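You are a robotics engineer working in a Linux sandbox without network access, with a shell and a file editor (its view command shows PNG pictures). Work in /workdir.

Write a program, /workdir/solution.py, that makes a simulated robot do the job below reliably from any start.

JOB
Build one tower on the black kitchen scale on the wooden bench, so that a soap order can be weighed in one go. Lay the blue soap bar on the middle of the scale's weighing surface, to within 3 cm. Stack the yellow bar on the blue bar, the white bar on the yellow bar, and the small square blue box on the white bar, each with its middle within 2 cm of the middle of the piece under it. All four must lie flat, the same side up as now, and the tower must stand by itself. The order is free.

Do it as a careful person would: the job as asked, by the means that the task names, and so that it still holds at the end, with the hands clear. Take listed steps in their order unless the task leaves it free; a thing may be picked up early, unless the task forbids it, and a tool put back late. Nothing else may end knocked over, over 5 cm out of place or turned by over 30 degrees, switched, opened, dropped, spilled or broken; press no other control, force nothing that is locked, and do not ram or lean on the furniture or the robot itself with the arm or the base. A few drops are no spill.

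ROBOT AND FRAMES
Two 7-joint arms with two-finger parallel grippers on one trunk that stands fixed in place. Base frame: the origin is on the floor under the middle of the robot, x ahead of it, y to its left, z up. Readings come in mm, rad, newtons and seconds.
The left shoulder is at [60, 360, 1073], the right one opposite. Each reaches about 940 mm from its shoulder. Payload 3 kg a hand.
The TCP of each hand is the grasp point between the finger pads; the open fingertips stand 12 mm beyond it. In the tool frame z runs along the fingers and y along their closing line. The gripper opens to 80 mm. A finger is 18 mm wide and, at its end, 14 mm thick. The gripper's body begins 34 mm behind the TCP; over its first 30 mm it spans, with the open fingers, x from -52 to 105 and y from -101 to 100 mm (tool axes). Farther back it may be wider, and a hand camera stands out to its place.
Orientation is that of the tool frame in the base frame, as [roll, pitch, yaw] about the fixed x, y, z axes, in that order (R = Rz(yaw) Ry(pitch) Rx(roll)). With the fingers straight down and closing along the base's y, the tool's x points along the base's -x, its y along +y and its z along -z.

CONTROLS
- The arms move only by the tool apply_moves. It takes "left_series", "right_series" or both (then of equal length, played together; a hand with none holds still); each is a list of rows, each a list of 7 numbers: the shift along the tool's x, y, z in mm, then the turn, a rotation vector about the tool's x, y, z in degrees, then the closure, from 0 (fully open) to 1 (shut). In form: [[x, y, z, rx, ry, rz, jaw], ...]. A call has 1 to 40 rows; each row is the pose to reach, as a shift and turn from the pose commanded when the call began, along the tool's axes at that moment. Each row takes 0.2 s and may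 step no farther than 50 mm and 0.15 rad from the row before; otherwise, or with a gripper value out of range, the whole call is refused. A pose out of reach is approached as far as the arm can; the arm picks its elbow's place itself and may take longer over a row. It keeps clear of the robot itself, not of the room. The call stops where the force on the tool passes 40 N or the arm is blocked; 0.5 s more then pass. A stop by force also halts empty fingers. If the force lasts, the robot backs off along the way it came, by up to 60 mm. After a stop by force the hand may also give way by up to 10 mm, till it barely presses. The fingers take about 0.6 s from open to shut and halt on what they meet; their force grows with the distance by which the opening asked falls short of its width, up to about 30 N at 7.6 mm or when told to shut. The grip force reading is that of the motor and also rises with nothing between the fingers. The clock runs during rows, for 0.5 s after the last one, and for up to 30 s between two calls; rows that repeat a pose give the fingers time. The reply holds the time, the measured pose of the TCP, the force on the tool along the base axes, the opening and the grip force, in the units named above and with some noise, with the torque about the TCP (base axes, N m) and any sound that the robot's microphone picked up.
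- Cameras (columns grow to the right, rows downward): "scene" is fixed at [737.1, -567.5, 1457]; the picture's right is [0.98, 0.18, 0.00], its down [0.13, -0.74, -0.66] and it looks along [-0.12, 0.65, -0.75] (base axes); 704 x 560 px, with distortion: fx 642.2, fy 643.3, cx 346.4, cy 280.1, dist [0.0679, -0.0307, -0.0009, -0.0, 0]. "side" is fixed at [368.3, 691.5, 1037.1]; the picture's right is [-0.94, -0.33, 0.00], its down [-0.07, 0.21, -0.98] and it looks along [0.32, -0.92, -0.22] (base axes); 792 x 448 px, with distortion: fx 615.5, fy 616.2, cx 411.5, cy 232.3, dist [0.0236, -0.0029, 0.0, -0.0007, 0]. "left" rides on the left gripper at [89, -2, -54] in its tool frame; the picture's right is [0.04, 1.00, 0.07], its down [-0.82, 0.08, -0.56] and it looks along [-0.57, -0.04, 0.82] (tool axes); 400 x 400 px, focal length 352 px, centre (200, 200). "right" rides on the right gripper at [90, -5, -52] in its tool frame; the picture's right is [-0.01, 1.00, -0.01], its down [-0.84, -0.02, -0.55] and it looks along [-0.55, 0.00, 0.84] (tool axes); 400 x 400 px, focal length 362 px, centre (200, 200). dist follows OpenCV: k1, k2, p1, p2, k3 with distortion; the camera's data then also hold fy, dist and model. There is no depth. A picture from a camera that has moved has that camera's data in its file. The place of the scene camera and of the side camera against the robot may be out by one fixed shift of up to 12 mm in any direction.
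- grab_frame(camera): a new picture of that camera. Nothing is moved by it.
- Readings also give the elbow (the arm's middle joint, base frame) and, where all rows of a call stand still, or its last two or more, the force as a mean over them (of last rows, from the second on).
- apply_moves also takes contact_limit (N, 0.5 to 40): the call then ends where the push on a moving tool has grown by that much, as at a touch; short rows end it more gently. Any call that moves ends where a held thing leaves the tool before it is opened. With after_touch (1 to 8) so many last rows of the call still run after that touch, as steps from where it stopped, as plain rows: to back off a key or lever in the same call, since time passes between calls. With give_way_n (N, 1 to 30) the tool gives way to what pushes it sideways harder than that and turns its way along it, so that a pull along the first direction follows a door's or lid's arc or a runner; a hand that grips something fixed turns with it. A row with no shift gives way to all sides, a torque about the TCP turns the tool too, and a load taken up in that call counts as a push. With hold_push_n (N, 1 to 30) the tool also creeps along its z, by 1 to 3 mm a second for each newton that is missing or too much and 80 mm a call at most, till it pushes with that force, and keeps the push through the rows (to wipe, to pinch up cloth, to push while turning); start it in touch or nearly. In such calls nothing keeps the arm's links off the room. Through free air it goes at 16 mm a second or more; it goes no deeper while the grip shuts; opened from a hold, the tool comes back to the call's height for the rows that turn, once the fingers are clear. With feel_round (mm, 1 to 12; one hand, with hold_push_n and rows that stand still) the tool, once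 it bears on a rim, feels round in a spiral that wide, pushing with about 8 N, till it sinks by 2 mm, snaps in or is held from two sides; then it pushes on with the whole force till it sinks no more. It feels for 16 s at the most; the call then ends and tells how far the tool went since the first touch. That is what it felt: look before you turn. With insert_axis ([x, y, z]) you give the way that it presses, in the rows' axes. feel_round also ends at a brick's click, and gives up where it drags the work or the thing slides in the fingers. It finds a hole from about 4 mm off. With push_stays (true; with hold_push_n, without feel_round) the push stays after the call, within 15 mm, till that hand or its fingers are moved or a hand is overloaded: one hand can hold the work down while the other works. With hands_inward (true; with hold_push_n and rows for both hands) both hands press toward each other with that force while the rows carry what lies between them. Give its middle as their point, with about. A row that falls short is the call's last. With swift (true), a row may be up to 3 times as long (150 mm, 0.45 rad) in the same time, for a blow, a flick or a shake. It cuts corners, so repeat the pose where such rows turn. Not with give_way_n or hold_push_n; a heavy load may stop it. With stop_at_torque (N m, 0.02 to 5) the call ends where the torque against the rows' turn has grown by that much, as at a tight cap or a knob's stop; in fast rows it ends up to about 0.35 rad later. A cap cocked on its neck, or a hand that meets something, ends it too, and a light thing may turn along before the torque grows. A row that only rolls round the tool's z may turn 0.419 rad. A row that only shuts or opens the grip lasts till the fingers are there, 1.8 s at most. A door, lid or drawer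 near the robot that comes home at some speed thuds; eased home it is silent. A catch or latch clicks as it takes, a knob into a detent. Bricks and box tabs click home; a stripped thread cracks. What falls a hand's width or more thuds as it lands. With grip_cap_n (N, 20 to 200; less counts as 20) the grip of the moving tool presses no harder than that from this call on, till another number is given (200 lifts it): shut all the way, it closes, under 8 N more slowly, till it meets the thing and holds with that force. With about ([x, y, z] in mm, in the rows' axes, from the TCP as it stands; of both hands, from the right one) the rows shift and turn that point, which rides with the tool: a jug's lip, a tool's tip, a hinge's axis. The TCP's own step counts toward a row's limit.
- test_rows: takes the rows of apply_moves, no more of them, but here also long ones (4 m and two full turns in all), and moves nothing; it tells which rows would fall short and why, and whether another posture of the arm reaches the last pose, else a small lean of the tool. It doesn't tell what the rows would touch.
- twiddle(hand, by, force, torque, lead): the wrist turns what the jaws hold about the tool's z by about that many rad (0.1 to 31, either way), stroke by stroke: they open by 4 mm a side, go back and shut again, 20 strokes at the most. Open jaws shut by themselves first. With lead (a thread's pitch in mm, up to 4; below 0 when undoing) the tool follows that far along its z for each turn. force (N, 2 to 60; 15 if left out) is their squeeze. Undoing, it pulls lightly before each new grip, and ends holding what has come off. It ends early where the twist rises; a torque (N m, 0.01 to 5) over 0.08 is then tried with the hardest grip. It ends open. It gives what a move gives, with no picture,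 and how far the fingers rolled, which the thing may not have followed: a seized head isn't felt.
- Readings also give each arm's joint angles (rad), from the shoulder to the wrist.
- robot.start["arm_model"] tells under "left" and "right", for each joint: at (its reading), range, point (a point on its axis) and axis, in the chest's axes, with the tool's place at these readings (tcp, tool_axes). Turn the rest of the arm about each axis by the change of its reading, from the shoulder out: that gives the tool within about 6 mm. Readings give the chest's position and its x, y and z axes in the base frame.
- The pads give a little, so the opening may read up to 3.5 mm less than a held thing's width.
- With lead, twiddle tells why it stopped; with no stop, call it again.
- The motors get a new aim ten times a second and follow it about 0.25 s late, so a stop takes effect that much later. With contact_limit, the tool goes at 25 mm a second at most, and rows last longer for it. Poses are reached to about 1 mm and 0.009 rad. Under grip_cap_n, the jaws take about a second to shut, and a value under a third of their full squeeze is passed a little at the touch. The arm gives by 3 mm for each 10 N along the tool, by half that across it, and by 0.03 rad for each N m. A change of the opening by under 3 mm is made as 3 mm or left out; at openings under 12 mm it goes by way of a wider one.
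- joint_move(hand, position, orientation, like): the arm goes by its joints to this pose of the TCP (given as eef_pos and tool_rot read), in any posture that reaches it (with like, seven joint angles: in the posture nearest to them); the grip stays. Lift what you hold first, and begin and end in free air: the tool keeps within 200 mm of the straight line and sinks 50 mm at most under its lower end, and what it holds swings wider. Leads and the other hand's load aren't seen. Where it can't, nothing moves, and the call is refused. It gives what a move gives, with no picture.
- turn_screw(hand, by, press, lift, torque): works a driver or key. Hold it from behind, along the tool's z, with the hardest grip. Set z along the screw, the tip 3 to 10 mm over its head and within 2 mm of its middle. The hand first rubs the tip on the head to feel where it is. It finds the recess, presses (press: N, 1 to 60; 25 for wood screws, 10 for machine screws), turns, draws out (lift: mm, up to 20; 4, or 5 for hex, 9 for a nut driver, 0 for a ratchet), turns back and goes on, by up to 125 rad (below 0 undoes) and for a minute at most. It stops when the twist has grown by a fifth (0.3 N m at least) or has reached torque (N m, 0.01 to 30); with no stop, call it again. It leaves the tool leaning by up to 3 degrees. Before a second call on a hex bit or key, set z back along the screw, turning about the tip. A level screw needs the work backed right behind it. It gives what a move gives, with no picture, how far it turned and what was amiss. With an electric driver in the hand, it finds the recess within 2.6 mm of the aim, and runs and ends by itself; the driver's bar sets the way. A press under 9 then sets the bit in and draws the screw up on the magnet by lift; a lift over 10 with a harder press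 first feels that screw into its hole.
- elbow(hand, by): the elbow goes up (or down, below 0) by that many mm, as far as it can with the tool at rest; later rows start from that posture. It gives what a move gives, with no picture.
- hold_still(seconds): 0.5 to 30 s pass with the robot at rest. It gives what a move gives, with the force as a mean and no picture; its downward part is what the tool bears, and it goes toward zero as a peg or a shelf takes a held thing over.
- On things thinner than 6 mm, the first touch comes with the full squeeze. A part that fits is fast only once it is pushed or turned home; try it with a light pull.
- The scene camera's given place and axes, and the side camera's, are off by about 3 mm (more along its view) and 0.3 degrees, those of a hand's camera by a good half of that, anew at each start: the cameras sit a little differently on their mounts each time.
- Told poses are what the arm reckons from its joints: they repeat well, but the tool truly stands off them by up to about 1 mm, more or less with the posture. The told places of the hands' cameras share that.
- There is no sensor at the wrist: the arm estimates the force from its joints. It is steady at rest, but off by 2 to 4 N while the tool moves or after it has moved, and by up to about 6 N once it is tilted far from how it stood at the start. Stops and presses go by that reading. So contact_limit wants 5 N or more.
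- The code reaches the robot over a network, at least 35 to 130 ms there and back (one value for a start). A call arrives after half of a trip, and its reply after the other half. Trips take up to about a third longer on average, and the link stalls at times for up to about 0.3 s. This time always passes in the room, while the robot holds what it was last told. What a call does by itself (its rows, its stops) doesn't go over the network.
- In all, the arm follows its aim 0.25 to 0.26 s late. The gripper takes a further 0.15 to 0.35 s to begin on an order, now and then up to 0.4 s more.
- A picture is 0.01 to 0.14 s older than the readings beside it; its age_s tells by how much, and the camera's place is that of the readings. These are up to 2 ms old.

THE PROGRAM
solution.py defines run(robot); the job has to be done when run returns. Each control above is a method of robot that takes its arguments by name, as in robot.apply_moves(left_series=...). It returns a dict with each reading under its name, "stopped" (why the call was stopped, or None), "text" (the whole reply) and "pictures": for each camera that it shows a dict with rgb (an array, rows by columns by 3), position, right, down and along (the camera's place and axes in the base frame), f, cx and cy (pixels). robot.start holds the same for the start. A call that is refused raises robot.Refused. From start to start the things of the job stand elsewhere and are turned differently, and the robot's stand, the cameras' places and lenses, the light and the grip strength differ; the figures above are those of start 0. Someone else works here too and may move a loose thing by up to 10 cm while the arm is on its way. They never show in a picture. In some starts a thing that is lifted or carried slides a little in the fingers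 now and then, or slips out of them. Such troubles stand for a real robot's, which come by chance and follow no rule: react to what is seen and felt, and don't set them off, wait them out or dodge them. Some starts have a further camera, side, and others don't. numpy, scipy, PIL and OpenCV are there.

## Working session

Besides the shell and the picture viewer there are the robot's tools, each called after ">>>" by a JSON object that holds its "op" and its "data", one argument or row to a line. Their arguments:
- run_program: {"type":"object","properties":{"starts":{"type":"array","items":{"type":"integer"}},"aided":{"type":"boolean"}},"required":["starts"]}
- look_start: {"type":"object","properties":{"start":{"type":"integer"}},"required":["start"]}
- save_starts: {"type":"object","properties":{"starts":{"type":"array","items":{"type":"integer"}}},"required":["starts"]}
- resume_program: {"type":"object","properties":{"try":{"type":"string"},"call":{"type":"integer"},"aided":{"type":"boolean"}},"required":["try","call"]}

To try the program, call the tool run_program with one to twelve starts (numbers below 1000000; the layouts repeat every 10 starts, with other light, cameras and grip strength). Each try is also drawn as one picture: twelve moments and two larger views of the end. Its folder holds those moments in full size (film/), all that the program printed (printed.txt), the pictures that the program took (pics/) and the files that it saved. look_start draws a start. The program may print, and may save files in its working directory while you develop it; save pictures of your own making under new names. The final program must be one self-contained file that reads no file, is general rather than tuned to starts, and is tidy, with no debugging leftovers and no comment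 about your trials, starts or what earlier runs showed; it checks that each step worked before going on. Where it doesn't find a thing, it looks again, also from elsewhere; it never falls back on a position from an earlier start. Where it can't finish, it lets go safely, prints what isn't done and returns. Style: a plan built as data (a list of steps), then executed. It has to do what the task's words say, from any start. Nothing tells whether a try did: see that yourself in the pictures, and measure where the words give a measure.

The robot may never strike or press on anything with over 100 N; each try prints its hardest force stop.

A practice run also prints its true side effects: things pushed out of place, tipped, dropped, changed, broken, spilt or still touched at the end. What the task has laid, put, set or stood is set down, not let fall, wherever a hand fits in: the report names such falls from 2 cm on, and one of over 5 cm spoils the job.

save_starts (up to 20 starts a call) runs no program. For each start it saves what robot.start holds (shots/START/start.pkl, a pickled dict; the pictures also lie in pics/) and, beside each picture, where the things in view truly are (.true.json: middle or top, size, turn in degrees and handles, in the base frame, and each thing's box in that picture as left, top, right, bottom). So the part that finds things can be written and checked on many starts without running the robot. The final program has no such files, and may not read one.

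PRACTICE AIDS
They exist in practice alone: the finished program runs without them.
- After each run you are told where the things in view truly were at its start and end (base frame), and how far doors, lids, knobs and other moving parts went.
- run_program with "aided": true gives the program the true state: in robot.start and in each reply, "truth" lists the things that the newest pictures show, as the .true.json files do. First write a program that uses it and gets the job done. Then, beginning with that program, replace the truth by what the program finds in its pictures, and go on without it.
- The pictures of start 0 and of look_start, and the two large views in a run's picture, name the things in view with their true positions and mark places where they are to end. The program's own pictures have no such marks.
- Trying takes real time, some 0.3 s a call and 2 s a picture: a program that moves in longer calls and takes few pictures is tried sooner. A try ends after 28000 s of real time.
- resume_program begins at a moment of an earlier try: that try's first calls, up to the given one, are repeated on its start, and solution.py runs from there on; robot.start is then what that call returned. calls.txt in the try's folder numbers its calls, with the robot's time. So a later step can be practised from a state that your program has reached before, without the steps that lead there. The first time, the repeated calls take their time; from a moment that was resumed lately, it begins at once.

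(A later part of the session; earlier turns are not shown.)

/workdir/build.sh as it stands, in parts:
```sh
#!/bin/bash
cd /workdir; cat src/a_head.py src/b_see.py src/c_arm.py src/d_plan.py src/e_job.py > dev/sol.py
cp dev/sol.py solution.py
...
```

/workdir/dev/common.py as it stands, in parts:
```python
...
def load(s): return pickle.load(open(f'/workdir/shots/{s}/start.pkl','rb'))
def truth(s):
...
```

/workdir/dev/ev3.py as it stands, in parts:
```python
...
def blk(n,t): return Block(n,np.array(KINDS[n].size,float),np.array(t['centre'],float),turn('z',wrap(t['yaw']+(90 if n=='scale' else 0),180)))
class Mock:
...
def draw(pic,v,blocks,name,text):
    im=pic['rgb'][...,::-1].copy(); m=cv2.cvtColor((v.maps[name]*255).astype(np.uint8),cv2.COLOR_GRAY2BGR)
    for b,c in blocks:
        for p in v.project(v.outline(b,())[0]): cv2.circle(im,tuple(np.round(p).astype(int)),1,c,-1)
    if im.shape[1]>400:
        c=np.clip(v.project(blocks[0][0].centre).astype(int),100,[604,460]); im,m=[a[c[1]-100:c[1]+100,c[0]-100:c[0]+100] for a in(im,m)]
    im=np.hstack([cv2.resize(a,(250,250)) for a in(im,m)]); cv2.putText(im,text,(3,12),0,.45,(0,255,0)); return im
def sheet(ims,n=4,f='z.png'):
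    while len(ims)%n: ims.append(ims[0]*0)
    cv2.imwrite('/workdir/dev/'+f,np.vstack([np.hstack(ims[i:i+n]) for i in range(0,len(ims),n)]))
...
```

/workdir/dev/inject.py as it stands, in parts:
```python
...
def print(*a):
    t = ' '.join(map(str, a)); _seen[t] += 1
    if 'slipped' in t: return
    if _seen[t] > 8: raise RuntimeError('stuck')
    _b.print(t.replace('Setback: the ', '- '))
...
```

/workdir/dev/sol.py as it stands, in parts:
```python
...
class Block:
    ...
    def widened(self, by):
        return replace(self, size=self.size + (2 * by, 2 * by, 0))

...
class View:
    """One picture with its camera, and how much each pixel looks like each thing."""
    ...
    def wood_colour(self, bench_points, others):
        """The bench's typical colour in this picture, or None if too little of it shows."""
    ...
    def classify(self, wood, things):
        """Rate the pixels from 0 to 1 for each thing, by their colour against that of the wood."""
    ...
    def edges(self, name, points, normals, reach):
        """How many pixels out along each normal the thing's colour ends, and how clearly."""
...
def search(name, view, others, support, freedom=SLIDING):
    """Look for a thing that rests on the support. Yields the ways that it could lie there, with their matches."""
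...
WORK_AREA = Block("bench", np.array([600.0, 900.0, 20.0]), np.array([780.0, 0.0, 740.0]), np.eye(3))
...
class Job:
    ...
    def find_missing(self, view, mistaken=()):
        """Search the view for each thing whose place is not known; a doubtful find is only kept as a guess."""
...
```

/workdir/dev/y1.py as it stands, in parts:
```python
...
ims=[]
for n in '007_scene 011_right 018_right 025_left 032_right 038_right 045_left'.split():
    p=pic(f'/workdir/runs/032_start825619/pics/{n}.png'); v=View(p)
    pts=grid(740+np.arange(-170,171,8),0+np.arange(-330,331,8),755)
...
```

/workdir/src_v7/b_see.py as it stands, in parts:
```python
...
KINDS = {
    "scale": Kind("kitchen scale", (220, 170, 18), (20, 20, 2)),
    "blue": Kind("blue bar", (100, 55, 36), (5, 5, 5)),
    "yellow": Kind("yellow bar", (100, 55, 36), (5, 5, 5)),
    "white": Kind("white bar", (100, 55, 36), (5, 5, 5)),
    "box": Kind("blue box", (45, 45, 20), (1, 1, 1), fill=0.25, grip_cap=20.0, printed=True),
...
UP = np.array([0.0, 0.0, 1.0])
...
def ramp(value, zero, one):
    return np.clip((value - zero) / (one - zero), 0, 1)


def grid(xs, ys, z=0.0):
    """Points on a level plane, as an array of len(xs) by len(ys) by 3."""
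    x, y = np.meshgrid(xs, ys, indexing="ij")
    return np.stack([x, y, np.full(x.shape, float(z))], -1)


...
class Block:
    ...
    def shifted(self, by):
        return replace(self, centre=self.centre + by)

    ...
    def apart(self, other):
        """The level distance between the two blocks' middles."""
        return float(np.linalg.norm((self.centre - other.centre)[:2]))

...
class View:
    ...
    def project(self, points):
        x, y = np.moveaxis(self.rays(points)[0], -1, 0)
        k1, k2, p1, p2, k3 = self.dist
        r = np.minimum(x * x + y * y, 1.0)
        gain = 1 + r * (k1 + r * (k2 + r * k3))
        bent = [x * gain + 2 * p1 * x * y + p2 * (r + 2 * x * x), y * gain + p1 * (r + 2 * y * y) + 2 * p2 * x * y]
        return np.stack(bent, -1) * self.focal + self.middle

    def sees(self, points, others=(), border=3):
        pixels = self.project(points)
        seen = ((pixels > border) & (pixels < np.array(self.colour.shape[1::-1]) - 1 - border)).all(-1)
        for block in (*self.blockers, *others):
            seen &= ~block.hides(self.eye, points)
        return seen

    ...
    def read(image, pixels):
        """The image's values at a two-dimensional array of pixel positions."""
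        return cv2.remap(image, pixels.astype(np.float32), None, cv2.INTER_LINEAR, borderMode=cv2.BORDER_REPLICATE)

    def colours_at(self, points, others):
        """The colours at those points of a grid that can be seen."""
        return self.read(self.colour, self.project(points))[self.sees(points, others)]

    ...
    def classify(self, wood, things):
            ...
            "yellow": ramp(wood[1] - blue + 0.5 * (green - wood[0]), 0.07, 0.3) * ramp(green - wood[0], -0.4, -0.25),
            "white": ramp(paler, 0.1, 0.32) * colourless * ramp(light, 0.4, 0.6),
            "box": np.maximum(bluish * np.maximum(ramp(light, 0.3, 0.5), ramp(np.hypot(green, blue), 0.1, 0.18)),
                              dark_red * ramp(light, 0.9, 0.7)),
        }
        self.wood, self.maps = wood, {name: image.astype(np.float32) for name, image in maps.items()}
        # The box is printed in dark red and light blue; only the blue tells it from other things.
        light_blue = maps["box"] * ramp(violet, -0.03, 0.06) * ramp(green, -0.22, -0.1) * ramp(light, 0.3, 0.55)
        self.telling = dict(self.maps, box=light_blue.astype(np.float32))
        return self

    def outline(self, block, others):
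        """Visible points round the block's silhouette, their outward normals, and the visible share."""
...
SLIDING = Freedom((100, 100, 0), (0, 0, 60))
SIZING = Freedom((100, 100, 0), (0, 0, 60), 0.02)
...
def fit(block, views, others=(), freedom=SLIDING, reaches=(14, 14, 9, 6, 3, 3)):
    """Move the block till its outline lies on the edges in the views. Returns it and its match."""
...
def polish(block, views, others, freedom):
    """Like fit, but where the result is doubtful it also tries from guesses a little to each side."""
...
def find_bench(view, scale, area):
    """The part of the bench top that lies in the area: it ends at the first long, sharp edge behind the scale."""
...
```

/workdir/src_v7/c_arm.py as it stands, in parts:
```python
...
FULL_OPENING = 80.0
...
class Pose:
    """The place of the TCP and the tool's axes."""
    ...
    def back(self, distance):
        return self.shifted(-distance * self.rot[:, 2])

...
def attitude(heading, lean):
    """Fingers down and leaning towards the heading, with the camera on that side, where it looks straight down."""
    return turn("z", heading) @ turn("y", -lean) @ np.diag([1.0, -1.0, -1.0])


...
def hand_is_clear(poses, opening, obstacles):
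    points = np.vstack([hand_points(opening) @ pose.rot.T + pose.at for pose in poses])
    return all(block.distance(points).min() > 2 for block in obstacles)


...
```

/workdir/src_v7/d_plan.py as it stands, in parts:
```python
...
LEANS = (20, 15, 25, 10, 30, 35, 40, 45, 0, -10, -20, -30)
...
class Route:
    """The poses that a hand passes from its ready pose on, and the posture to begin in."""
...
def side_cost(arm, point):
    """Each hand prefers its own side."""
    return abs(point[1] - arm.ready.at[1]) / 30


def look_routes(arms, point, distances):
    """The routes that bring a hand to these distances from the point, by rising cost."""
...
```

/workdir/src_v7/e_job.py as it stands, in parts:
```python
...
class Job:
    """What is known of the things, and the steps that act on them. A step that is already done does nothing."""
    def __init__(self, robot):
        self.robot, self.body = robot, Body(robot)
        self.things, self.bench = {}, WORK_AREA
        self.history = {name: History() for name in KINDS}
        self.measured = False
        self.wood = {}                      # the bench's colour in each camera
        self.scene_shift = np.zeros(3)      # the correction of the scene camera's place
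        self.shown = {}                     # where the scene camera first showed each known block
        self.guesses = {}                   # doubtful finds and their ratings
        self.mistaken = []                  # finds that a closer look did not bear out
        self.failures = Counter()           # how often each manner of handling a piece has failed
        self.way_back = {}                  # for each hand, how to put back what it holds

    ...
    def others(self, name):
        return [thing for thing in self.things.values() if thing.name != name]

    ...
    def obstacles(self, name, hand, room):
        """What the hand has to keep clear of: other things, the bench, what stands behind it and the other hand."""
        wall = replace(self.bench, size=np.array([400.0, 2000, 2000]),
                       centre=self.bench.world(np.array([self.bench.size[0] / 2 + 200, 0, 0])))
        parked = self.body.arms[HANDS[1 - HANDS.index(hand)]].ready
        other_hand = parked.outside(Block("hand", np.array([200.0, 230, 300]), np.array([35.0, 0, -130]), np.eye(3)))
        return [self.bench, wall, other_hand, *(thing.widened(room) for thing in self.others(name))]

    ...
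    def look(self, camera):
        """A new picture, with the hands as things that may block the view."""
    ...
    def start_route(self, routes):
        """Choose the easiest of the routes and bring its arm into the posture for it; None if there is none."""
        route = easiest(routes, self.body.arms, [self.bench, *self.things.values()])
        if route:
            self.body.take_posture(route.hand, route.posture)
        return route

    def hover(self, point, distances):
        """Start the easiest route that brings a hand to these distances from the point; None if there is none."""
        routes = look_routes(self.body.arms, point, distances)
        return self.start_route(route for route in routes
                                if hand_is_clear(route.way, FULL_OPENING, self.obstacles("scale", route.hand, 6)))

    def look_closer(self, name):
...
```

>>> {"op": "save_starts", "data": {
  "starts": [980,981,982,983,984,985,986,987,988,989,990,991,992,993,994,995,996,997,998,999]
}}

```text
shots/980: start.pkl, pics/000_scene.true.json, pics/000_right.true.json, pics/000_left.true.json, pics/000_side.true.json
shots/981: start.pkl, pics/000_scene.true.json, pics/000_right.true.json, pics/000_left.true.json, pics/000_side.true.json
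shots/982: start.pkl, pics/000_scene.true.json, pics/000_right.true.json, pics/000_left.true.json, pics/000_side.true.json
shots/983: start.pkl, pics/000_scene.true.json, pics/000_right.true.json, pics/000_left.true.json, pics/000_side.true.json
shots/984: start.pkl, pics/000_scene.true.json, pics/000_right.true.json, pics/000_left.true.json, pics/000_side.true.json
shots/985: start.pkl, pics/000_scene.true.json, pics/000_right.true.json, pics/000_left.true.json, pics/000_side.true.json
shots/986: start.pkl, pics/000_scene.true.json, pics/000_right.true.json, pics/000_left.true.json, pics/000_side.true.json
shots/987: start.pkl, pics/000_scene.true.json, pics/000_right.true.json, pics/000_left.true.json, pics/000_side.true.json
shots/988: start.pkl, pics/000_scene.true.json, pics/000_right.true.json, pics/000_left.true.json, pics/000_side.true.json
shots/989: start.pkl, pics/000_scene.true.json, pics/000_right.true.json, pics/000_left.true.json, pics/000_side.true.json
shots/990: start.pkl, pics/000_scene.true.json, pics/000_right.true.json, pics/000_left.true.json, pics/000_side.true.json
shots/991: start.pkl, pics/000_scene.true.json, pics/000_right.true.json, pics/000_left.true.json, pics/000_side.true.json
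shots/992: start.pkl, pics/000_scene.true.json, pics/000_right.true.json, pics/000_left.true.json, pics/000_side.true.json
shots/993: start.pkl, pics/000_scene.true.json, pics/000_right.true.json, pics/000_left.true.json, pics/000_side.true.json
shots/994: start.pkl, pics/000_scene.true.json, pics/000_right.true.json, pics/000_left.true.json, pics/000_side.true.json
shots/995: start.pkl, pics/000_scene.true.json, pics/000_right.true.json, pics/000_left.true.json, pics/000_side.true.json
shots/996: start.pkl, pics/000_scene.true.json, pics/000_right.true.json, pics/000_left.true.json, pics/000_side.true.json
shots/997: start.pkl, pics/000_scene.true.json, pics/000_right.true.json, pics/000_left.true.json, pics/000_side.true.json
shots/998: start.pkl, pics/000_scene.true.json, pics/000_right.true.json, pics/000_left.true.json, pics/000_side.true.json
shots/999: start.pkl, pics/000_scene.true.json, pics/000_right.true.json, pics/000_left.true.json, pics/000_side.true.json
```

```bash
cd /workdir/dev && cat > y2.py <<'E'
from ev3 import *
import os
from multiprocessing import Pool
cv2.setNumThreads(1)
STARTS=sorted(int(p) for p in os.listdir('/workdir/shots'))
def world(s):
    t=truth(s)
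    if 'scale' not in t and 'pan' in t: t['scale']=dict(centre=[t['pan']['top'][0]-18*np.cos(np.radians(t['pan']['yaw']+90)),t['pan']['top'][1]-18*np.sin(np.radians(t['pan']['yaw']+90)),t['pan']['top'][2]-9],size=[170,220,18],yaw=t['pan']['yaw'])
    return {n:blk(n,t[n]) for n in KINDS if n in t}
def setup(s,cam,d=None):
    d=d or load(s); B=world(s)
    if len(B)<5: return None
    m=Mock(d); m.pic=d['pictures'][cam]; j=Job(m); j.things=dict(B); j.bench=j.bench.shifted((B['scale'].foot-j.bench.top)*UP); j.measured=True
    try: v=j.look(cam)
    except Setback: return None
    if cam=='scene':
        f,mt=fit(B['scale'],[v],j.others('scale'),reaches=(30,25,18,12,6,3))
        if mt>.4: j.scene_shift=B['scale'].centre-f.centre; v=j.look(cam)
    return j,v,B,m.pic
def one(s):
    rows=[]; d=load(s)
    for cam in ('scene','left','right'):
        r=setup(s,cam,d)
        if not r: continue
        j,v,B,_=r
        for n,b in B.items():
            o=j.others(n); pts,_,share=v.outline(b,o)
            if share<0.8: continue
            c=v.colours_at(b.world(grid(np.linspace(-.3,.3,11),np.linspace(-.2,.2,7),.5)*b.size),o)
            if len(c)<30: continue
            c=np.median(c,0); w=v.wood
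            f,mt=polish(b,[v],o,SIZING if cam!='scene' else SLIDING)
            pts=v.outline(f,o)[0]
            inner=f.centre+(pts-f.centre)*np.array([.9,.7,.45])[:,None,None]
            fill=v.read(v.telling[n],v.project(inner))[v.sees(inner,o)].mean()
            rows.append((n,s,cam,c[0]-w[0],c[1]-w[1],c[2]/w[2],fill,mt,f.apart(b),*w))
    return rows
if __name__=='__main__':
  rows=sum(Pool(2).map(one,STARTS),[])
  pickle.dump(rows,open(sys.argv[1],'wb'))
  for n in KINDS:
    for cam in(('scene',),('left','right')):
      R=[r for r in rows if r[0]==n and r[2] in cam]
      if not R: continue
      A=np.array([r[3:] for r in R]); print(n,cam,len(R),'match',np.percentile(A[:,4],[0,1,5,50]),'err',np.percentile(A[:,5],[50,95,100]))
      for r in [r for r in sorted(R,key=lambda r:r[7]) if r[7]<.6][:7]: print('   ',r[1],r[2],np.array(r[3:]))
E
export OMP_NUM_THREADS=1; time python y2.py y2_v7.pkl
```

```text
scale ('scene',) 318 match [0.57 0.64 0.74 0.9 ] err [0.08 0.96 4.18]
    500059 scene [  0.31   0.23   0.31   1.     0.57   0.58  -0.5   -0.39 132.87]
scale ('left', 'right') 15 match [0.86 0.87 0.9  0.96] err [1.78 6.28 7.95]
blue ('scene',) 314 match [0.73 0.86 0.94 1.  ] err [ 2.69  6.28 14.76]
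blue ('left', 'right') 283 match [0.96 1.   1.   1.  ] err [2.03 4.22 7.14]
yellow ('scene',) 315 match [0.27 0.8  0.89 1.  ] err [ 3.31  6.68 10.43]
    858 scene [  0.12  -0.06   1.38   0.34   0.27   3.88  -0.25  -0.59 131.7 ]
yellow ('left', 'right') 289 match [0.76 0.86 0.9  1.  ] err [1.87 4.23 6.16]
white ('scene',) 327 match [0.75 0.82 0.93 1.  ] err [ 3.02  6.98 14.18]
white ('left', 'right') 258 match [0.79 0.87 0.9  1.  ] err [ 2.62  6.42 13.24]
box ('scene',) 291 match [0.   0.53 0.67 0.92] err [ 3.36  7.88 16.73]
    921 scene [  0.46   0.29   1.5    0.07   0.     3.8   -0.46  -0.29 169.37]
    913 scene [  0.38   0.54   2.22   0.14   0.31   3.23  -0.32  -0.58 114.87]
    69 scene [  0.27   0.33   1.28   0.17   0.4    2.79  -0.28  -0.26 179.79]
    803 scene [  0.32   0.53   1.51   0.19   0.54   2.44  -0.33  -0.53 147.8 ]
    838 scene [  0.24   0.68   0.94   0.5    0.58   6.02  -0.3   -0.57 169.4 ]
box ('left', 'right') 276 match [0.79 0.87 0.91 1.  ] err [1.93 3.67 6.05]
real	1m4.075s
user	2m3.041s
sys	0m0.388s
```

```bash
cd /workdir/dev && cat > y3.py <<'E'
from y2 import *
rows=pickle.load(open('y2_v7.pkl','rb'))
R=sorted([r for r in rows if r[0]=='yellow'],key=lambda r:-r[4]+.5*r[3])
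for r in R[:16]: print(r[1],r[2],np.array(r[3:]))
R=sorted([r for r in rows if r[0]=='white'],key=lambda r:r[4]+r[3])
for r in R[:5]: print('w',r[1],r[2],np.array(r[3:]))
ims=[]
for s,cam,n in [(858,'scene','yellow'),(858,'left','yellow'),(858,'right','yellow'),(46,'scene','yellow'),(921,'scene','box'),(913,'scene','box'),(803,'scene','box'),(99,'left','yellow')]:
    r=setup(s,cam)
    if r: j,v,B,p=r; ims.append(draw(p,v,[(B[n],(0,255,0))][:1 if cam=='scene' else 0],n,f'{s} {cam}'))
sheet(ims,3)
E
python y3.py
```

```text
858 scene [  0.12  -0.06   1.38   0.34   0.27   3.88  -0.25  -0.59 131.7 ]
965 scene [  0.15  -0.14   1.66   0.57   0.89   7.65  -0.29  -0.66 106.9 ]
825619 left [  0.    -0.28   1.46   0.7    0.96   1.64  -0.34  -0.69 124.91]
929 left [  0.01  -0.29   1.45   0.8    1.     2.18  -0.26  -0.74 114.17]
99 left [  0.12  -0.28   1.18   0.83   0.91   1.24  -0.4   -0.67 121.3 ]
839 left [ 0.06 -0.32  1.54  0.82  0.95  0.88 -0.36 -0.78 92.06]
929 scene [  0.02  -0.36   1.39   0.58   0.71   2.17  -0.31  -0.75 122.12]
940 scene [  0.18  -0.3    1.23   0.62   0.88   5.03  -0.39  -0.82 146.46]
920 scene [  0.21  -0.29   1.48   0.77   0.86   5.09  -0.42  -0.83 123.  ]
802 left [-0.04 -0.43  1.75  0.94  1.    5.01 -0.32 -0.78 98.73]
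844 scene [  0.21  -0.31   1.42   0.84   0.96   5.06  -0.38  -0.42 110.82]
959 left [  0.11  -0.37   1.58   1.     1.     2.27  -0.37  -0.66 107.51]
803 scene [  0.17  -0.34   1.34   0.97   1.     3.88  -0.33  -0.53 147.8 ]
894 scene [  0.02  -0.42   1.33   0.64   0.88   4.69  -0.28  -0.62 120.29]
921 scene [  0.19  -0.34   1.36   0.79   0.99   3.42  -0.46  -0.29 169.37]
831 left [ 0.04 -0.44  1.71  0.85  0.93  1.05 -0.28 -0.52 89.93]
w 500049 right [ 0.2   0.08  1.22  0.85  1.    4.21 -0.23 -0.46 97.98]
w 972 right [  0.22   0.08   1.37   0.95   1.     1.34  -0.37  -0.28 105.8 ]
w 500049 scene [  0.22   0.1    1.33   0.65   0.88   4.03  -0.24  -0.43 118.99]
w 986 scene [ 0.22  0.13  1.09  0.86  0.98  5.64 -0.32 -0.3  83.22]
w 871 scene [  0.12   0.25   1.13   0.87   1.     4.42  -0.28  -0.47 104.66]
```

View /workdir/dev/z.png

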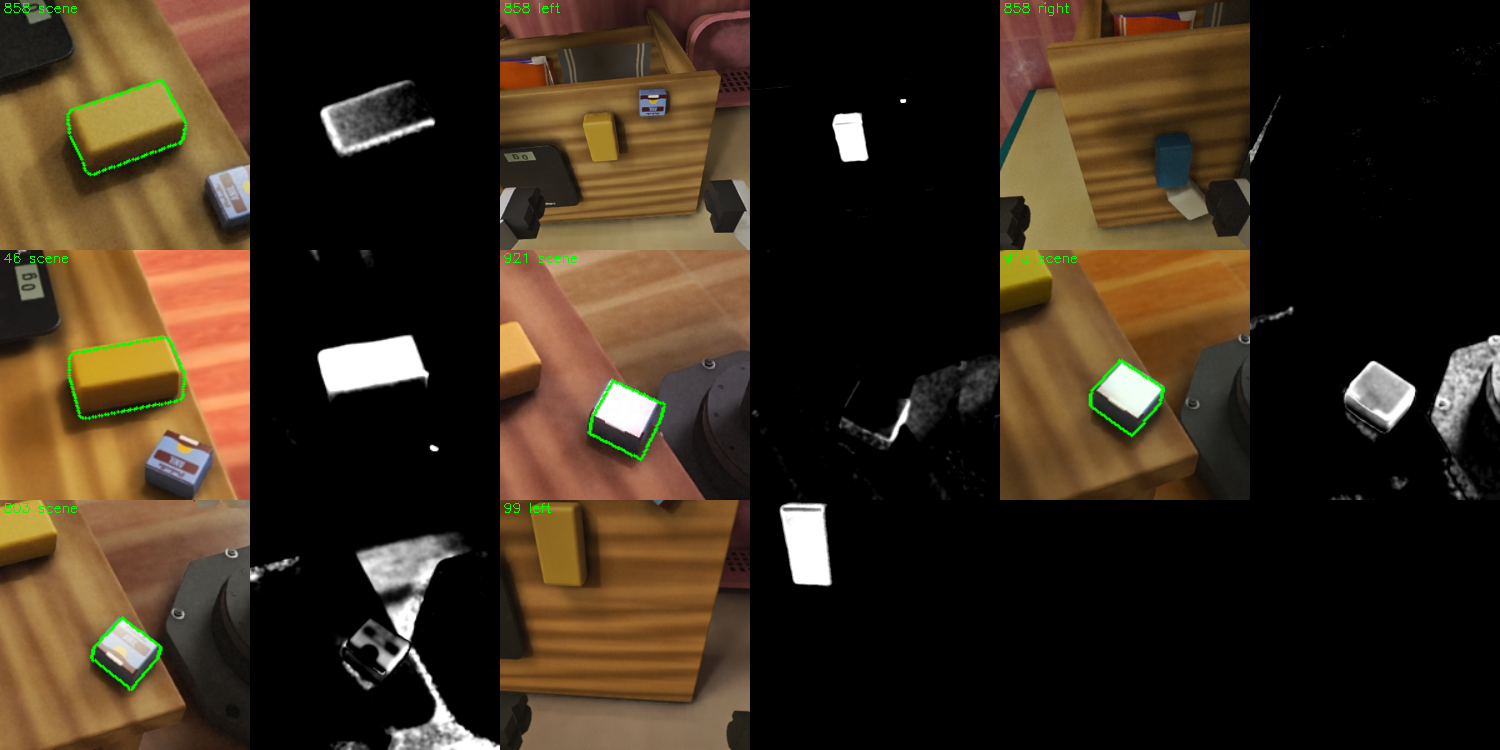

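```bash
cd /workdir/dev && cat > y4.py <<'E'
from y2 import *
import sol
def pic(p):
    d=json.load(open(p[:-4]+'.json')); d['rgb']=cv2.imread(p)[...,::-1].copy(); return d
B=world(825619); print(truth(825619)['yellow'])
P=lambda n: pic(f'/workdir/runs/032_start825619/pics/{n}.png')
def view(n,things,top):
    v=View(P(n)); pts=grid(740+np.arange(-170,171,8),np.arange(-330,331,8),top)
    return v.classify(v.wood_colour(pts,[t.widened(5) for t in things]),things)
j=Job(Mock(load(825619))); v=view('007_scene',[],j.bench.top); j.find_missing(v)
for n,t in j.things.items(): print(n,t.centre-B[n].centre)
print(j.guesses)
for n in ('007_scene','025_left','045_left'):
    o=j.others('yellow'); v=view(n,o,j.bench.top)
    for top in (j.bench.top,B['yellow'].foot):
        print(n,round(top),[(b.centre,round(m,2),b.on_side) for b,m in search('yellow',v,o,j.bench.shifted((top-j.bench.top)*UP))])
    f,m=polish(B['yellow'],[v],o,SIZING); pts,nr,_=v.outline(f,o)
    off,cl=v.edges('yellow',pts,nr,3); inner=f.centre+(pts-f.centre)*np.array([.9,.7,.45])[:,None,None]
    print('   truth fit',f.centre-B['yellow'].centre,round(m,2),'on',np.mean(abs(off)<1.8),'clear',np.mean(cl>.25),'fill',v.read(v.telling['yellow'],v.project(inner)).mean())
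E
python y4.py; sed -n '/^def look_routes/,/^def /p' ../src/d_plan.py; sed -n '/^def easiest/,/^def /p' ../src/d_plan.py;  grep -n "^[A-Z_, ]* = " ../src/c_arm.py ../src/d_plan.py
```

```text
{'name': 'laundry soap bar', 'centre': [640.0, 156.0, 773.0], 'size': [100.0, 55.0, 36.0], 'yaw': -179.0, 'tilt': 0, 'foot_top_z': [755.0, 791.0], 'box': [313, 246, 360, 277]}
scale [  2.12  11.59 -11.06]
blue [ -0.62   9.04 -11.06]
white [  2.71   8.81 -11.06]
box [ -3.18  14.19 -11.06]
{}
007_scene 744 [(array([640.35, 168.6 , 761.94]), 0.31, np.False_), (array([638.24, 161.71, 771.44]), 0.32, np.True_)]
007_scene 755 [(array([638.17, 159.37, 773.  ]), 0.29, np.False_), (array([636.35, 152.53, 782.5 ]), 0.31, np.True_)]
   truth fit [-1.82  3.42  0.  ] 0.3 on 1.0 clear 0.8 fill 0.34752506
025_left 744 []
025_left 755 []
   truth fit [ 2.31 -1.12  0.  ] 0.0 on 0.95 clear 0.7166666666666667 fill 0.047001828
045_left 744 [(array([635.79, 152.26, 761.94]), 0.25, np.False_), (array([647.27, 160.41, 771.44]), 0.16, np.True_)]
045_left 755 [(array([641.33, 155.17, 773.  ]), 0.14, np.False_), (array([648.15, 161.64, 782.5 ]), 0.17, np.True_)]
   truth fit [-2.52 -1.69  0.  ] 0.21 on 0.7916666666666666 clear 0.9166666666666666 fill 0.3056875
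def look_routes(arms, point, distances):
    """The routes that bring a hand to these distances from the point, by rising cost."""
    routes = []
    for (hand, arm), lean, heading in itertools.product(arms.items(), LEANS[:7], (0, -25, 25)):
        way = [Pose(point, attitude(heading, lean)).back(distance) for distance in distances]
        if all(map(arm.reaches, way)):
            routes.append(Route(abs(lean - 20) + abs(heading) / 3 + side_cost(arm, point), hand, way))
    return sorted(routes, key=lambda route: route.cost)


def can_approach(pose, opening, piece, obstacles):
def easiest(routes, arms, obstacles):
    """Of the routes, given by rising cost, the best once the arm's strain is added; None if none can be followed."""
    best = None
    for route in routes:
        if best and route.cost >= best.cost:
            break
        arm = arms[route.hand]
        for posture in arm.postures:
            limit = min(WORST_STRAIN, 0.8 + (best.cost - route.cost) / 15) if best else WORST_STRAIN
            strain = arm.strain(posture, route.way, obstacles, limit)
            if strain < limit:
                best = replace(route, cost=route.cost + 15 * max(0.0, strain - 0.8), posture=posture)
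    return best


def side_cost(arm, point):
../src/c_arm.py:5:HANDS = ("left", "right")
../src/c_arm.py:6:FULL_OPENING = 80.0
../src/c_arm.py:7:CAMERA = np.array([90.0, 0.0, -53.0])
../src/c_arm.py:9:WORK_AREA = Block("bench", np.array([600.0, 900.0, 20.0]), np.array([780.0, 0.0, 740.0]), np.eye(3))
../src/c_arm.py:97:    READY = np.array([[-0.08, -0.42, 0.0, 2.64, 0.0, 0.92, -3.1],
../src/c_arm.py:100:    SWING = np.array([1.0, 0.0, -1.0, 0.0, -0.55, 0.0, 0.44])
../src/d_plan.py:5:HIGH_LOOK, LOW_LOOK, RETREAT = 170, 60, 110
../src/d_plan.py:6:CARRY_CLEARANCE = 20
../src/d_plan.py:7:DRAG_OPENING, DRAG_LENGTH = 14, 90
../src/d_plan.py:8:LEANS = (20, 15, 25, 10, 30, 35, 40, 45, 0, -10, -20, -30)
../src/d_plan.py:9:WORST_STRAIN = 3.5
```

```bash
cd /workdir && cp dev/sol.py dev/sol_v7.py && python - <<'E'
p='src/b_see.py'; s=open(p).read()
old='''        self.telling = dict(self.maps, box=light_blue.astype(np.float32))
'''
new='''        # Where a top mirrors a lamp, the yellow bar is only brighter than the wood, and the box is plain white.
        sheen = 0.7 * ramp(light, 1.12, 1.32) * ramp(paler, 0.25, 0.12) * ramp(green - wood[0], -0.2, -0.1)
        glare = 0.5 * ramp(level, 215, 240) * maps["white"]
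        self.telling = dict(self.maps, yellow=np.maximum(maps["yellow"], sheen, dtype=np.float32),
                            box=np.maximum(light_blue, glare, dtype=np.float32))
'''
assert old in s; open(p,'w').write(s.replace(old,new))
E
cat build.sh; ./build.sh; cd dev; python y4.py; cat > y5.py <<'E'
# true finds and best false finds (piece hidden)
from y2 import *
def one(s):
    rows=[]; d=load(s)
    for cam in ('scene','left','right'):
        r=setup(s,cam,d)
        if not r: continue
        j,v,B,_=r
        if cam=='scene': j.bench=bench=find_bench(v,B['scale'],WORK_AREA)
        else: j.bench=bench
        for n in ('yellow','box'):
            o=j.others(n); share=v.outline(B[n],o)[2]
            F=[(m*0.9**(int(p.on_side)+1.5*p.leans),p) for p,m in search(n,v,o,j.bench)]
            good=max([(m,p.apart(B[n]),p.on_side) for m,p in F if p.apart(B[n])<30],default=(0,0,0))
            bad=max([(m,p) for m,p in F if p.apart(B[n])>=30],key=lambda f:f[0],default=(0,None))
            rows.append((n,s,cam,share,*good,*bad))
    return rows
if __name__=='__main__':
    rows=sum(Pool(2).map(one,STARTS,chunksize=4),[]); pickle.dump(rows,open(sys.argv[1],'wb'))
E
export OMP_NUM_THREADS=1; time python y5.py y5_v8.pkl
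```

```text
#!/bin/bash
cd /workdir; cat src/a_head.py src/b_see.py src/c_arm.py src/d_plan.py src/e_job.py > dev/sol.py
cp dev/sol.py solution.py
[ -n "$1" ] && cat dev/footer.py >> solution.py
[ -n "$1" ] && [ "$1" != dev ] && cat dev/$1.py >> solution.py
python3 -c "import ast;ast.parse(open('solution.py').read())" && wc -l solution.py
1436 solution.py
{'name': 'laundry soap bar', 'centre': [640.0, 156.0, 773.0], 'size': [100.0, 55.0, 36.0], 'yaw': -179.0, 'tilt': 0, 'foot_top_z': [755.0, 791.0], 'box': [313, 246, 360, 277]}
scale [  2.12  11.59 -11.06]
blue [ -0.62   9.04 -11.06]
white [  2.71   8.81 -11.06]
box [ -3.18  14.19 -11.06]
{Block(name='yellow', size=array([100.,  55.,  36.]), centre=array([640.34, 168.5 , 761.94]), rot=array([[ 1.  , -0.03,  0.  ],
       [ 0.03,  1.  ,  0.  ],
       [ 0.  ,  0.  ,  1.  ]])): np.float64(0.5948033273220062)}
007_scene 744 [(array([640.37, 168.61, 761.94]), 0.59, np.False_), (array([638.28, 161.75, 771.44]), 0.64, np.True_), (array([ 573.06, -376.43,  761.94]), 0.55, np.False_), (array([ 571.79, -385.89,  771.44]), 0.51, np.True_), (array([ 552.13, -376.2 ,  761.94]), 0.18, np.False_), (array([ 530.62, -359.  ,  771.44]), 0.19, np.True_), (array([ 830.06, -372.56,  761.94]), 0.16, np.False_), (array([ 831.72, -382.25,  771.44]), 0.14, np.True_)]
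007_scene 755 [(array([638.14, 159.42, 773.  ]), 0.56, np.False_), (array([636.3 , 152.76, 782.5 ]), 0.63, np.True_), (array([ 571.53, -380.27,  773.  ]), 0.55, np.False_), (array([ 570.36, -390.13,  782.5 ]), 0.51, np.True_), (array([ 549.19, -357.93,  773.  ]), 0.23, np.False_), (array([ 529.71, -363.03,  782.5 ]), 0.2, np.True_), (array([ 826.78, -376.61,  773.  ]), 0.16, np.False_), (array([ 828.24, -386.21,  782.5 ]), 0.14, np.True_)]
   truth fit [-1.81  3.52  0.  ] 0.57 on 1.0 clear 0.8 fill 0.48352832
025_left 744 [(array([616.22, 151.67, 761.94]), 0.73, np.False_), (array([616.84, 160.43, 771.44]), 0.5, np.True_)]
025_left 755 [(array([622.58, 153.85, 773.  ]), 0.57, np.False_), (array([645.53, 156.65, 782.5 ]), 0.43, np.True_)]
   truth fit [ 2.2  -1.08  0.  ] 0.59 on 0.95 clear 0.7416666666666667 fill 0.5388016
045_left 744 [(array([635.83, 152.24, 761.94]), 0.91, np.False_)]
045_left 755 [(array([641.42, 156.06, 773.  ]), 0.82, np.False_), (array([648.22, 161.56, 782.5 ]), 0.65, np.True_)]
   truth fit [0.48 0.44 0.  ] 0.86 on 0.8916666666666667 clear 0.9666666666666667 fill 0.60497063
real	9m7.834s
user	17m42.239s
sys	0m0.508s
```

```bash
cd /workdir/dev && cp sol.py sol_v8.py && cp sol_v7.py sol.py && export OMP_NUM_THREADS=1 && time python y5.py y5_v7.pkl; cp sol_v8.py sol.py; cat > y6.py <<'E'
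from y2 import *
for f in sys.argv[1:]:
    rows=pickle.load(open(f,'rb')); print(f)
    for n in ('yellow','box'):
        for cam in(('scene',),('left','right')):
            R=[r for r in rows if r[0]==n and r[2] in cam]; V=[r for r in R if r[3]>.8]
            g=np.array([r[4] for r in V]); b=np.array([r[7] for r in R])
            print(' ',n,cam[0],len(V),'true<.55',[r[1] for r in V if r[4]<.55],'<.7:',(g<.7).sum(),'side',[r[1] for r in V if r[6]],'| false of',len(R),'>.4',(b>.4).sum(),'>.55',(b>.55).sum(),'>.7',[(r[1],r[2],round(float(r[7]),2),round(float(r[4]),2)) for r in R if r[7]>.7])
E
python y6.py y5_v7.pkl y5_v8.pkl
```

```text
y5_v7.pkl
  yellow scene 315 true<.55 [858] <.7: 1 side [] | false of 333 >.4 19 >.55 3 >.7 []
  yellow left 289 true<.55 [] <.7: 0 side [] | false of 656 >.4 12 >.55 0 >.7 []
  box scene 290 true<.55 [11, 51, 69, 803, 844, 913, 921] <.7: 27 side [14, 17, 66, 85, 104, 907, 986] | false of 333 >.4 31 >.55 7 >.7 []
  box left 276 true<.55 [] <.7: 1 side [] | false of 656 >.4 4 >.55 0 >.7 []
y5_v8.pkl
  yellow scene 315 true<.55 [] <.7: 0 side [] | false of 333 >.4 50 >.55 7 >.7 []
  yellow left 289 true<.55 [] <.7: 0 side [] | false of 656 >.4 21 >.55 0 >.7 []
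  box scene 290 true<.55 [11, 51, 844] <.7: 23 side [14, 17, 66, 85, 104, 907, 986] | false of 333 >.4 33 >.55 7 >.7 []
  box left 276 true<.55 [] <.7: 1 side [] | false of 656 >.4 5 >.55 0 >.7 []
real	5m5.924s
user	9m53.266s
sys	0m0.712s
```

```bash
cd /workdir && cat src/d_plan.py
```

```text
# ---------------------------------------------------------------------------- choosing a way

HIGH_LOOK, LOW_LOOK, RETREAT = 170, 60, 110
CARRY_CLEARANCE = 20
DRAG_OPENING, DRAG_LENGTH = 14, 90
LEANS = (20, 15, 25, 10, 30, 35, 40, 45, 0, -10, -20, -30)
WORST_STRAIN = 3.5


@dataclass(frozen=True)
class Grip:
    """How a hand takes a piece: its turn and lean on it, the TCP's height and offset, and the room kept from others."""
    hand: str
    quarter: int
    lean: float
    height: float
    along: float
    opening: float
    room: float

    def pose(self, piece):
        piece = piece.turned(self.quarter)
        at = piece.world(np.array([self.along, 0, self.height - piece.size[2] / 2]))
        return Pose(at, piece.rot @ attitude(0, self.lean))

    def manner(self, piece):
        return piece.name, self.hand, round(wrap(piece.yaw + self.quarter) / 45), self.lean


@dataclass(frozen=True, eq=False)
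class Place:
    """Where a piece could be set down: the point under its middle, the hand's heading, and how the piece is tipped."""
    cost: float
    point: np.ndarray
    heading: float
    roll: float = 0.0
    pitch: float = 0.0

    def goal(self, piece, quarter):
        rot = turn("z", self.heading) @ turn("y", self.pitch) @ turn("z", -quarter) @ turn("x", self.roll)
        piece = replace(piece, centre=self.point, rot=rot)
        return piece.shifted(piece.height / 2 * UP)


@dataclass(frozen=True, eq=False)
class Route:
    """The poses that a hand passes from its ready pose on, and the posture to begin in."""
    cost: float
    hand: str
    way: list
    opening: float = FULL_OPENING
    manner: tuple = ()
    posture: np.ndarray = None


def easiest(routes, arms, obstacles):
    """Of the routes, given by rising cost, the best once the arm's strain is added; None if none can be followed."""
    best = None
    for route in routes:
        if best and route.cost >= best.cost:
            break
        arm = arms[route.hand]
        for posture in arm.postures:
            limit = min(WORST_STRAIN, 0.8 + (best.cost - route.cost) / 15) if best else WORST_STRAIN
            strain = arm.strain(posture, route.way, obstacles, limit)
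            if strain < limit:
                best = replace(route, cost=route.cost + 15 * max(0.0, strain - 0.8), posture=posture)
    return best


def side_cost(arm, point):
    """Each hand prefers its own side."""
    return abs(point[1] - arm.ready.at[1]) / 30


def look_routes(arms, point, distances):
    """The routes that bring a hand to these distances from the point, by rising cost."""
    routes = []
    for (hand, arm), lean, heading in itertools.product(arms.items(), LEANS[:7], (0, -25, 25)):
        way = [Pose(point, attitude(heading, lean)).back(distance) for distance in distances]
        if all(map(arm.reaches, way)):
            routes.append(Route(abs(lean - 20) + abs(heading) / 3 + side_cost(arm, point), hand, way))
    return sorted(routes, key=lambda route: route.cost)


def can_approach(pose, opening, piece, obstacles):
    """Whether the hand can come to the pose along its fingers, with the piece in sight of its camera."""
    poses = [pose.back(distance) for distance in (0, 30, LOW_LOOK, HIGH_LOOK)]
    eye = poses[-1].at + pose.rot @ CAMERA
    return not any(block.hides(eye, piece.centre) for block in obstacles) and hand_is_clear(poses, opening, obstacles)


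def can_cross(start, end, held, obstacles):
    """Whether the hand and the piece that it holds stay clear on the straight way between the poses."""
    poses = [start, *start.towards(end, 30, 15)]
    return (hand_is_clear(poses, round(held.size[1]), obstacles)
            and all(pose.outside(held).gap(obstacles) > 0 for pose in poses))


def grips(arms, piece, failures):
    """The ways to take the piece that are within reach, with their costs."""
    lowest = min(22.0, piece.size[2] - 2)
    heights = [lowest + higher for higher in (0, 4, 8, 13, 21, 28) if lowest + higher <= piece.size[2] + 4]
    for hand, quarter, lean, height, along, (play, room) in itertools.product(
            HANDS, range(0, 360, piece.symmetry), LEANS, heights, (0, -0.18, 0.18, -0.33, 0.33),
            ((25, 6), (16, 4), (11, 0))):
        opening = min(FULL_OPENING, round(piece.size[1]) + play)
        grip = Grip(hand, quarter, lean, height, along * piece.size[0], opening, room)
        if arms[hand].reaches(grip.pose(piece)):
            awkward = 0.8 * abs(lean - 20) + 0.15 * abs(wrap(piece.yaw + quarter)) + side_cost(arms[hand], piece.centre)
            unsure = 2 * (height - lowest) + 100 * abs(along) + (25 - play) + 12 * failures[grip.manner(piece)]
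            yield awkward + unsure, grip


def transfer_routes(arms, piece, places, obstacles, tallest, failures):
    """The routes that carry the piece to one of the places with the hand clear, by rising cost.

    The piece passes above the tallest thing, unless a lower way is free. The obstacles are a function of the hand
    and of the room to be kept.
    """
    pairs = itertools.product(grips(arms, piece, failures), places)
    clear, offered = {}, set()
    for (cost, grip), place in sorted(pairs, key=lambda pair: pair[0][0] + pair[1].cost):
        if clear.get(grip) is False or (grip.manner(piece), place) in offered:
            continue
        take, things = grip.pose(piece), obstacles(grip.hand, grip.room)
        if grip not in clear:
            clear[grip] = (can_approach(take, grip.opening, piece, things)
                           and hand_is_clear([take], grip.opening, [piece]))
        put = grip.pose(place.goal(piece, grip.quarter))
        poses = [put.back(distance) for distance in (0, 30, RETREAT)]
        if clear[grip] and arms[grip.hand].reaches(put) and hand_is_clear(poses, grip.opening, things):
            offered.add((grip.manner(piece), place))
            hanging = max(take.at[2] - piece.foot, put.at[2] - place.point[2])
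            level, low = max(tallest, piece.foot) + hanging, max(take.at[2], put.at[2]) + CARRY_CLEARANCE
            if low < level and can_cross(take.at_height(low), put.at_height(low), take.inside(piece),
                                         obstacles(grip.hand, CARRY_CLEARANCE)):
                level = low
            level += CARRY_CLEARANCE
            way = [take.back(HIGH_LOOK), take, take.at_height(level), put.at_height(level), put, put.back(RETREAT)]
            yield Route(cost + place.cost, grip.hand, way, grip.opening, grip.manner(piece))


def drag_routes(arms, piece, shifts, obstacles, failures):
    """The routes that set the fingertips on the piece and draw it by one of the shifts, by rising cost."""
    routes = []
    for (rank, shift), (hand, arm), heading, lean, along in itertools.product(
            enumerate(shifts), arms.items(), range(-120, 121, 30), (0, 20, 35, 50), (0, -0.3, 0.3)):
        touch = Pose.touching(piece.world(piece.size * (along, 0, 0.5)), attitude(heading, lean))
        way = [touch.back(HIGH_LOOK), touch, touch.shifted(shift), touch.shifted(shift).back(RETREAT)]
        manner = piece.name, hand, heading, lean, along
        cost = 5 * rank + 0.15 * abs(heading) + 0.5 * abs(lean - 20) + 60 * abs(along) + side_cost(arm, piece.centre)
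        if arm.reaches(touch):
            routes.append(Route(cost + 12 * failures[manner], hand, way, DRAG_OPENING, manner))
    for route in sorted(routes, key=lambda route: route.cost):
        way, things = route.way, obstacles(route.hand, 3)
        if can_approach(way[1], DRAG_OPENING, piece, things) and hand_is_clear(way[2:], DRAG_OPENING, things):
            yield route
```

```bash
cd /workdir && python - <<'E'
p='src/d_plan.py'; s=open(p).read()
old=s[s.index('def look_routes'):s.index('def can_approach')]
new='''def look_routes(arms, point, distances, looks):
    """The routes that bring a hand to these distances from the point, by rising cost; new directions come first."""
    routes = []
    for (hand, arm), lean, heading in itertools.product(arms.items(), LEANS[:7], (0, -25, 25)):
        way = [Pose(point, attitude(heading, lean)).back(distance) for distance in distances]
        manner = *np.round(point / 50), hand, heading, lean // 10
        cost = abs(lean - 20) + abs(heading) / 3 + side_cost(arm, point) + 20 * looks[manner]
        if all(map(arm.reaches, way)):
            routes.append(Route(cost, hand, way, manner=manner))
    return sorted(routes, key=lambda route: route.cost)


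'''
open(p,'w').write(s.replace(old,new))
p='src/e_job.py'; s=open(p).read()
old='''        routes = look_routes(self.body.arms, point, distances)
        return self.start_route(route for route in routes
                                if hand_is_clear(route.way, FULL_OPENING, self.obstacles("scale", route.hand, 6)))
'''
new='''        route = self.start_route(route for route in look_routes(self.body.arms, point, distances, self.looks)
                                 if hand_is_clear(route.way, FULL_OPENING, self.obstacles("scale", route.hand, 6)))
        if route:
            self.looks[route.manner] += 1
        return route
'''
assert old in s; s=s.replace(old,new)
old='''        self.way_back = {} '''
new='''        self.looks = Counter()              # how often each place has been looked at from each direction
        self.way_back = {} '''
assert old in s; s=s.replace(old,new)
open(p,'w').write(s)
E
./build.sh dev; python --version
```

```text
1461 solution.py
Python 3.13.15
```

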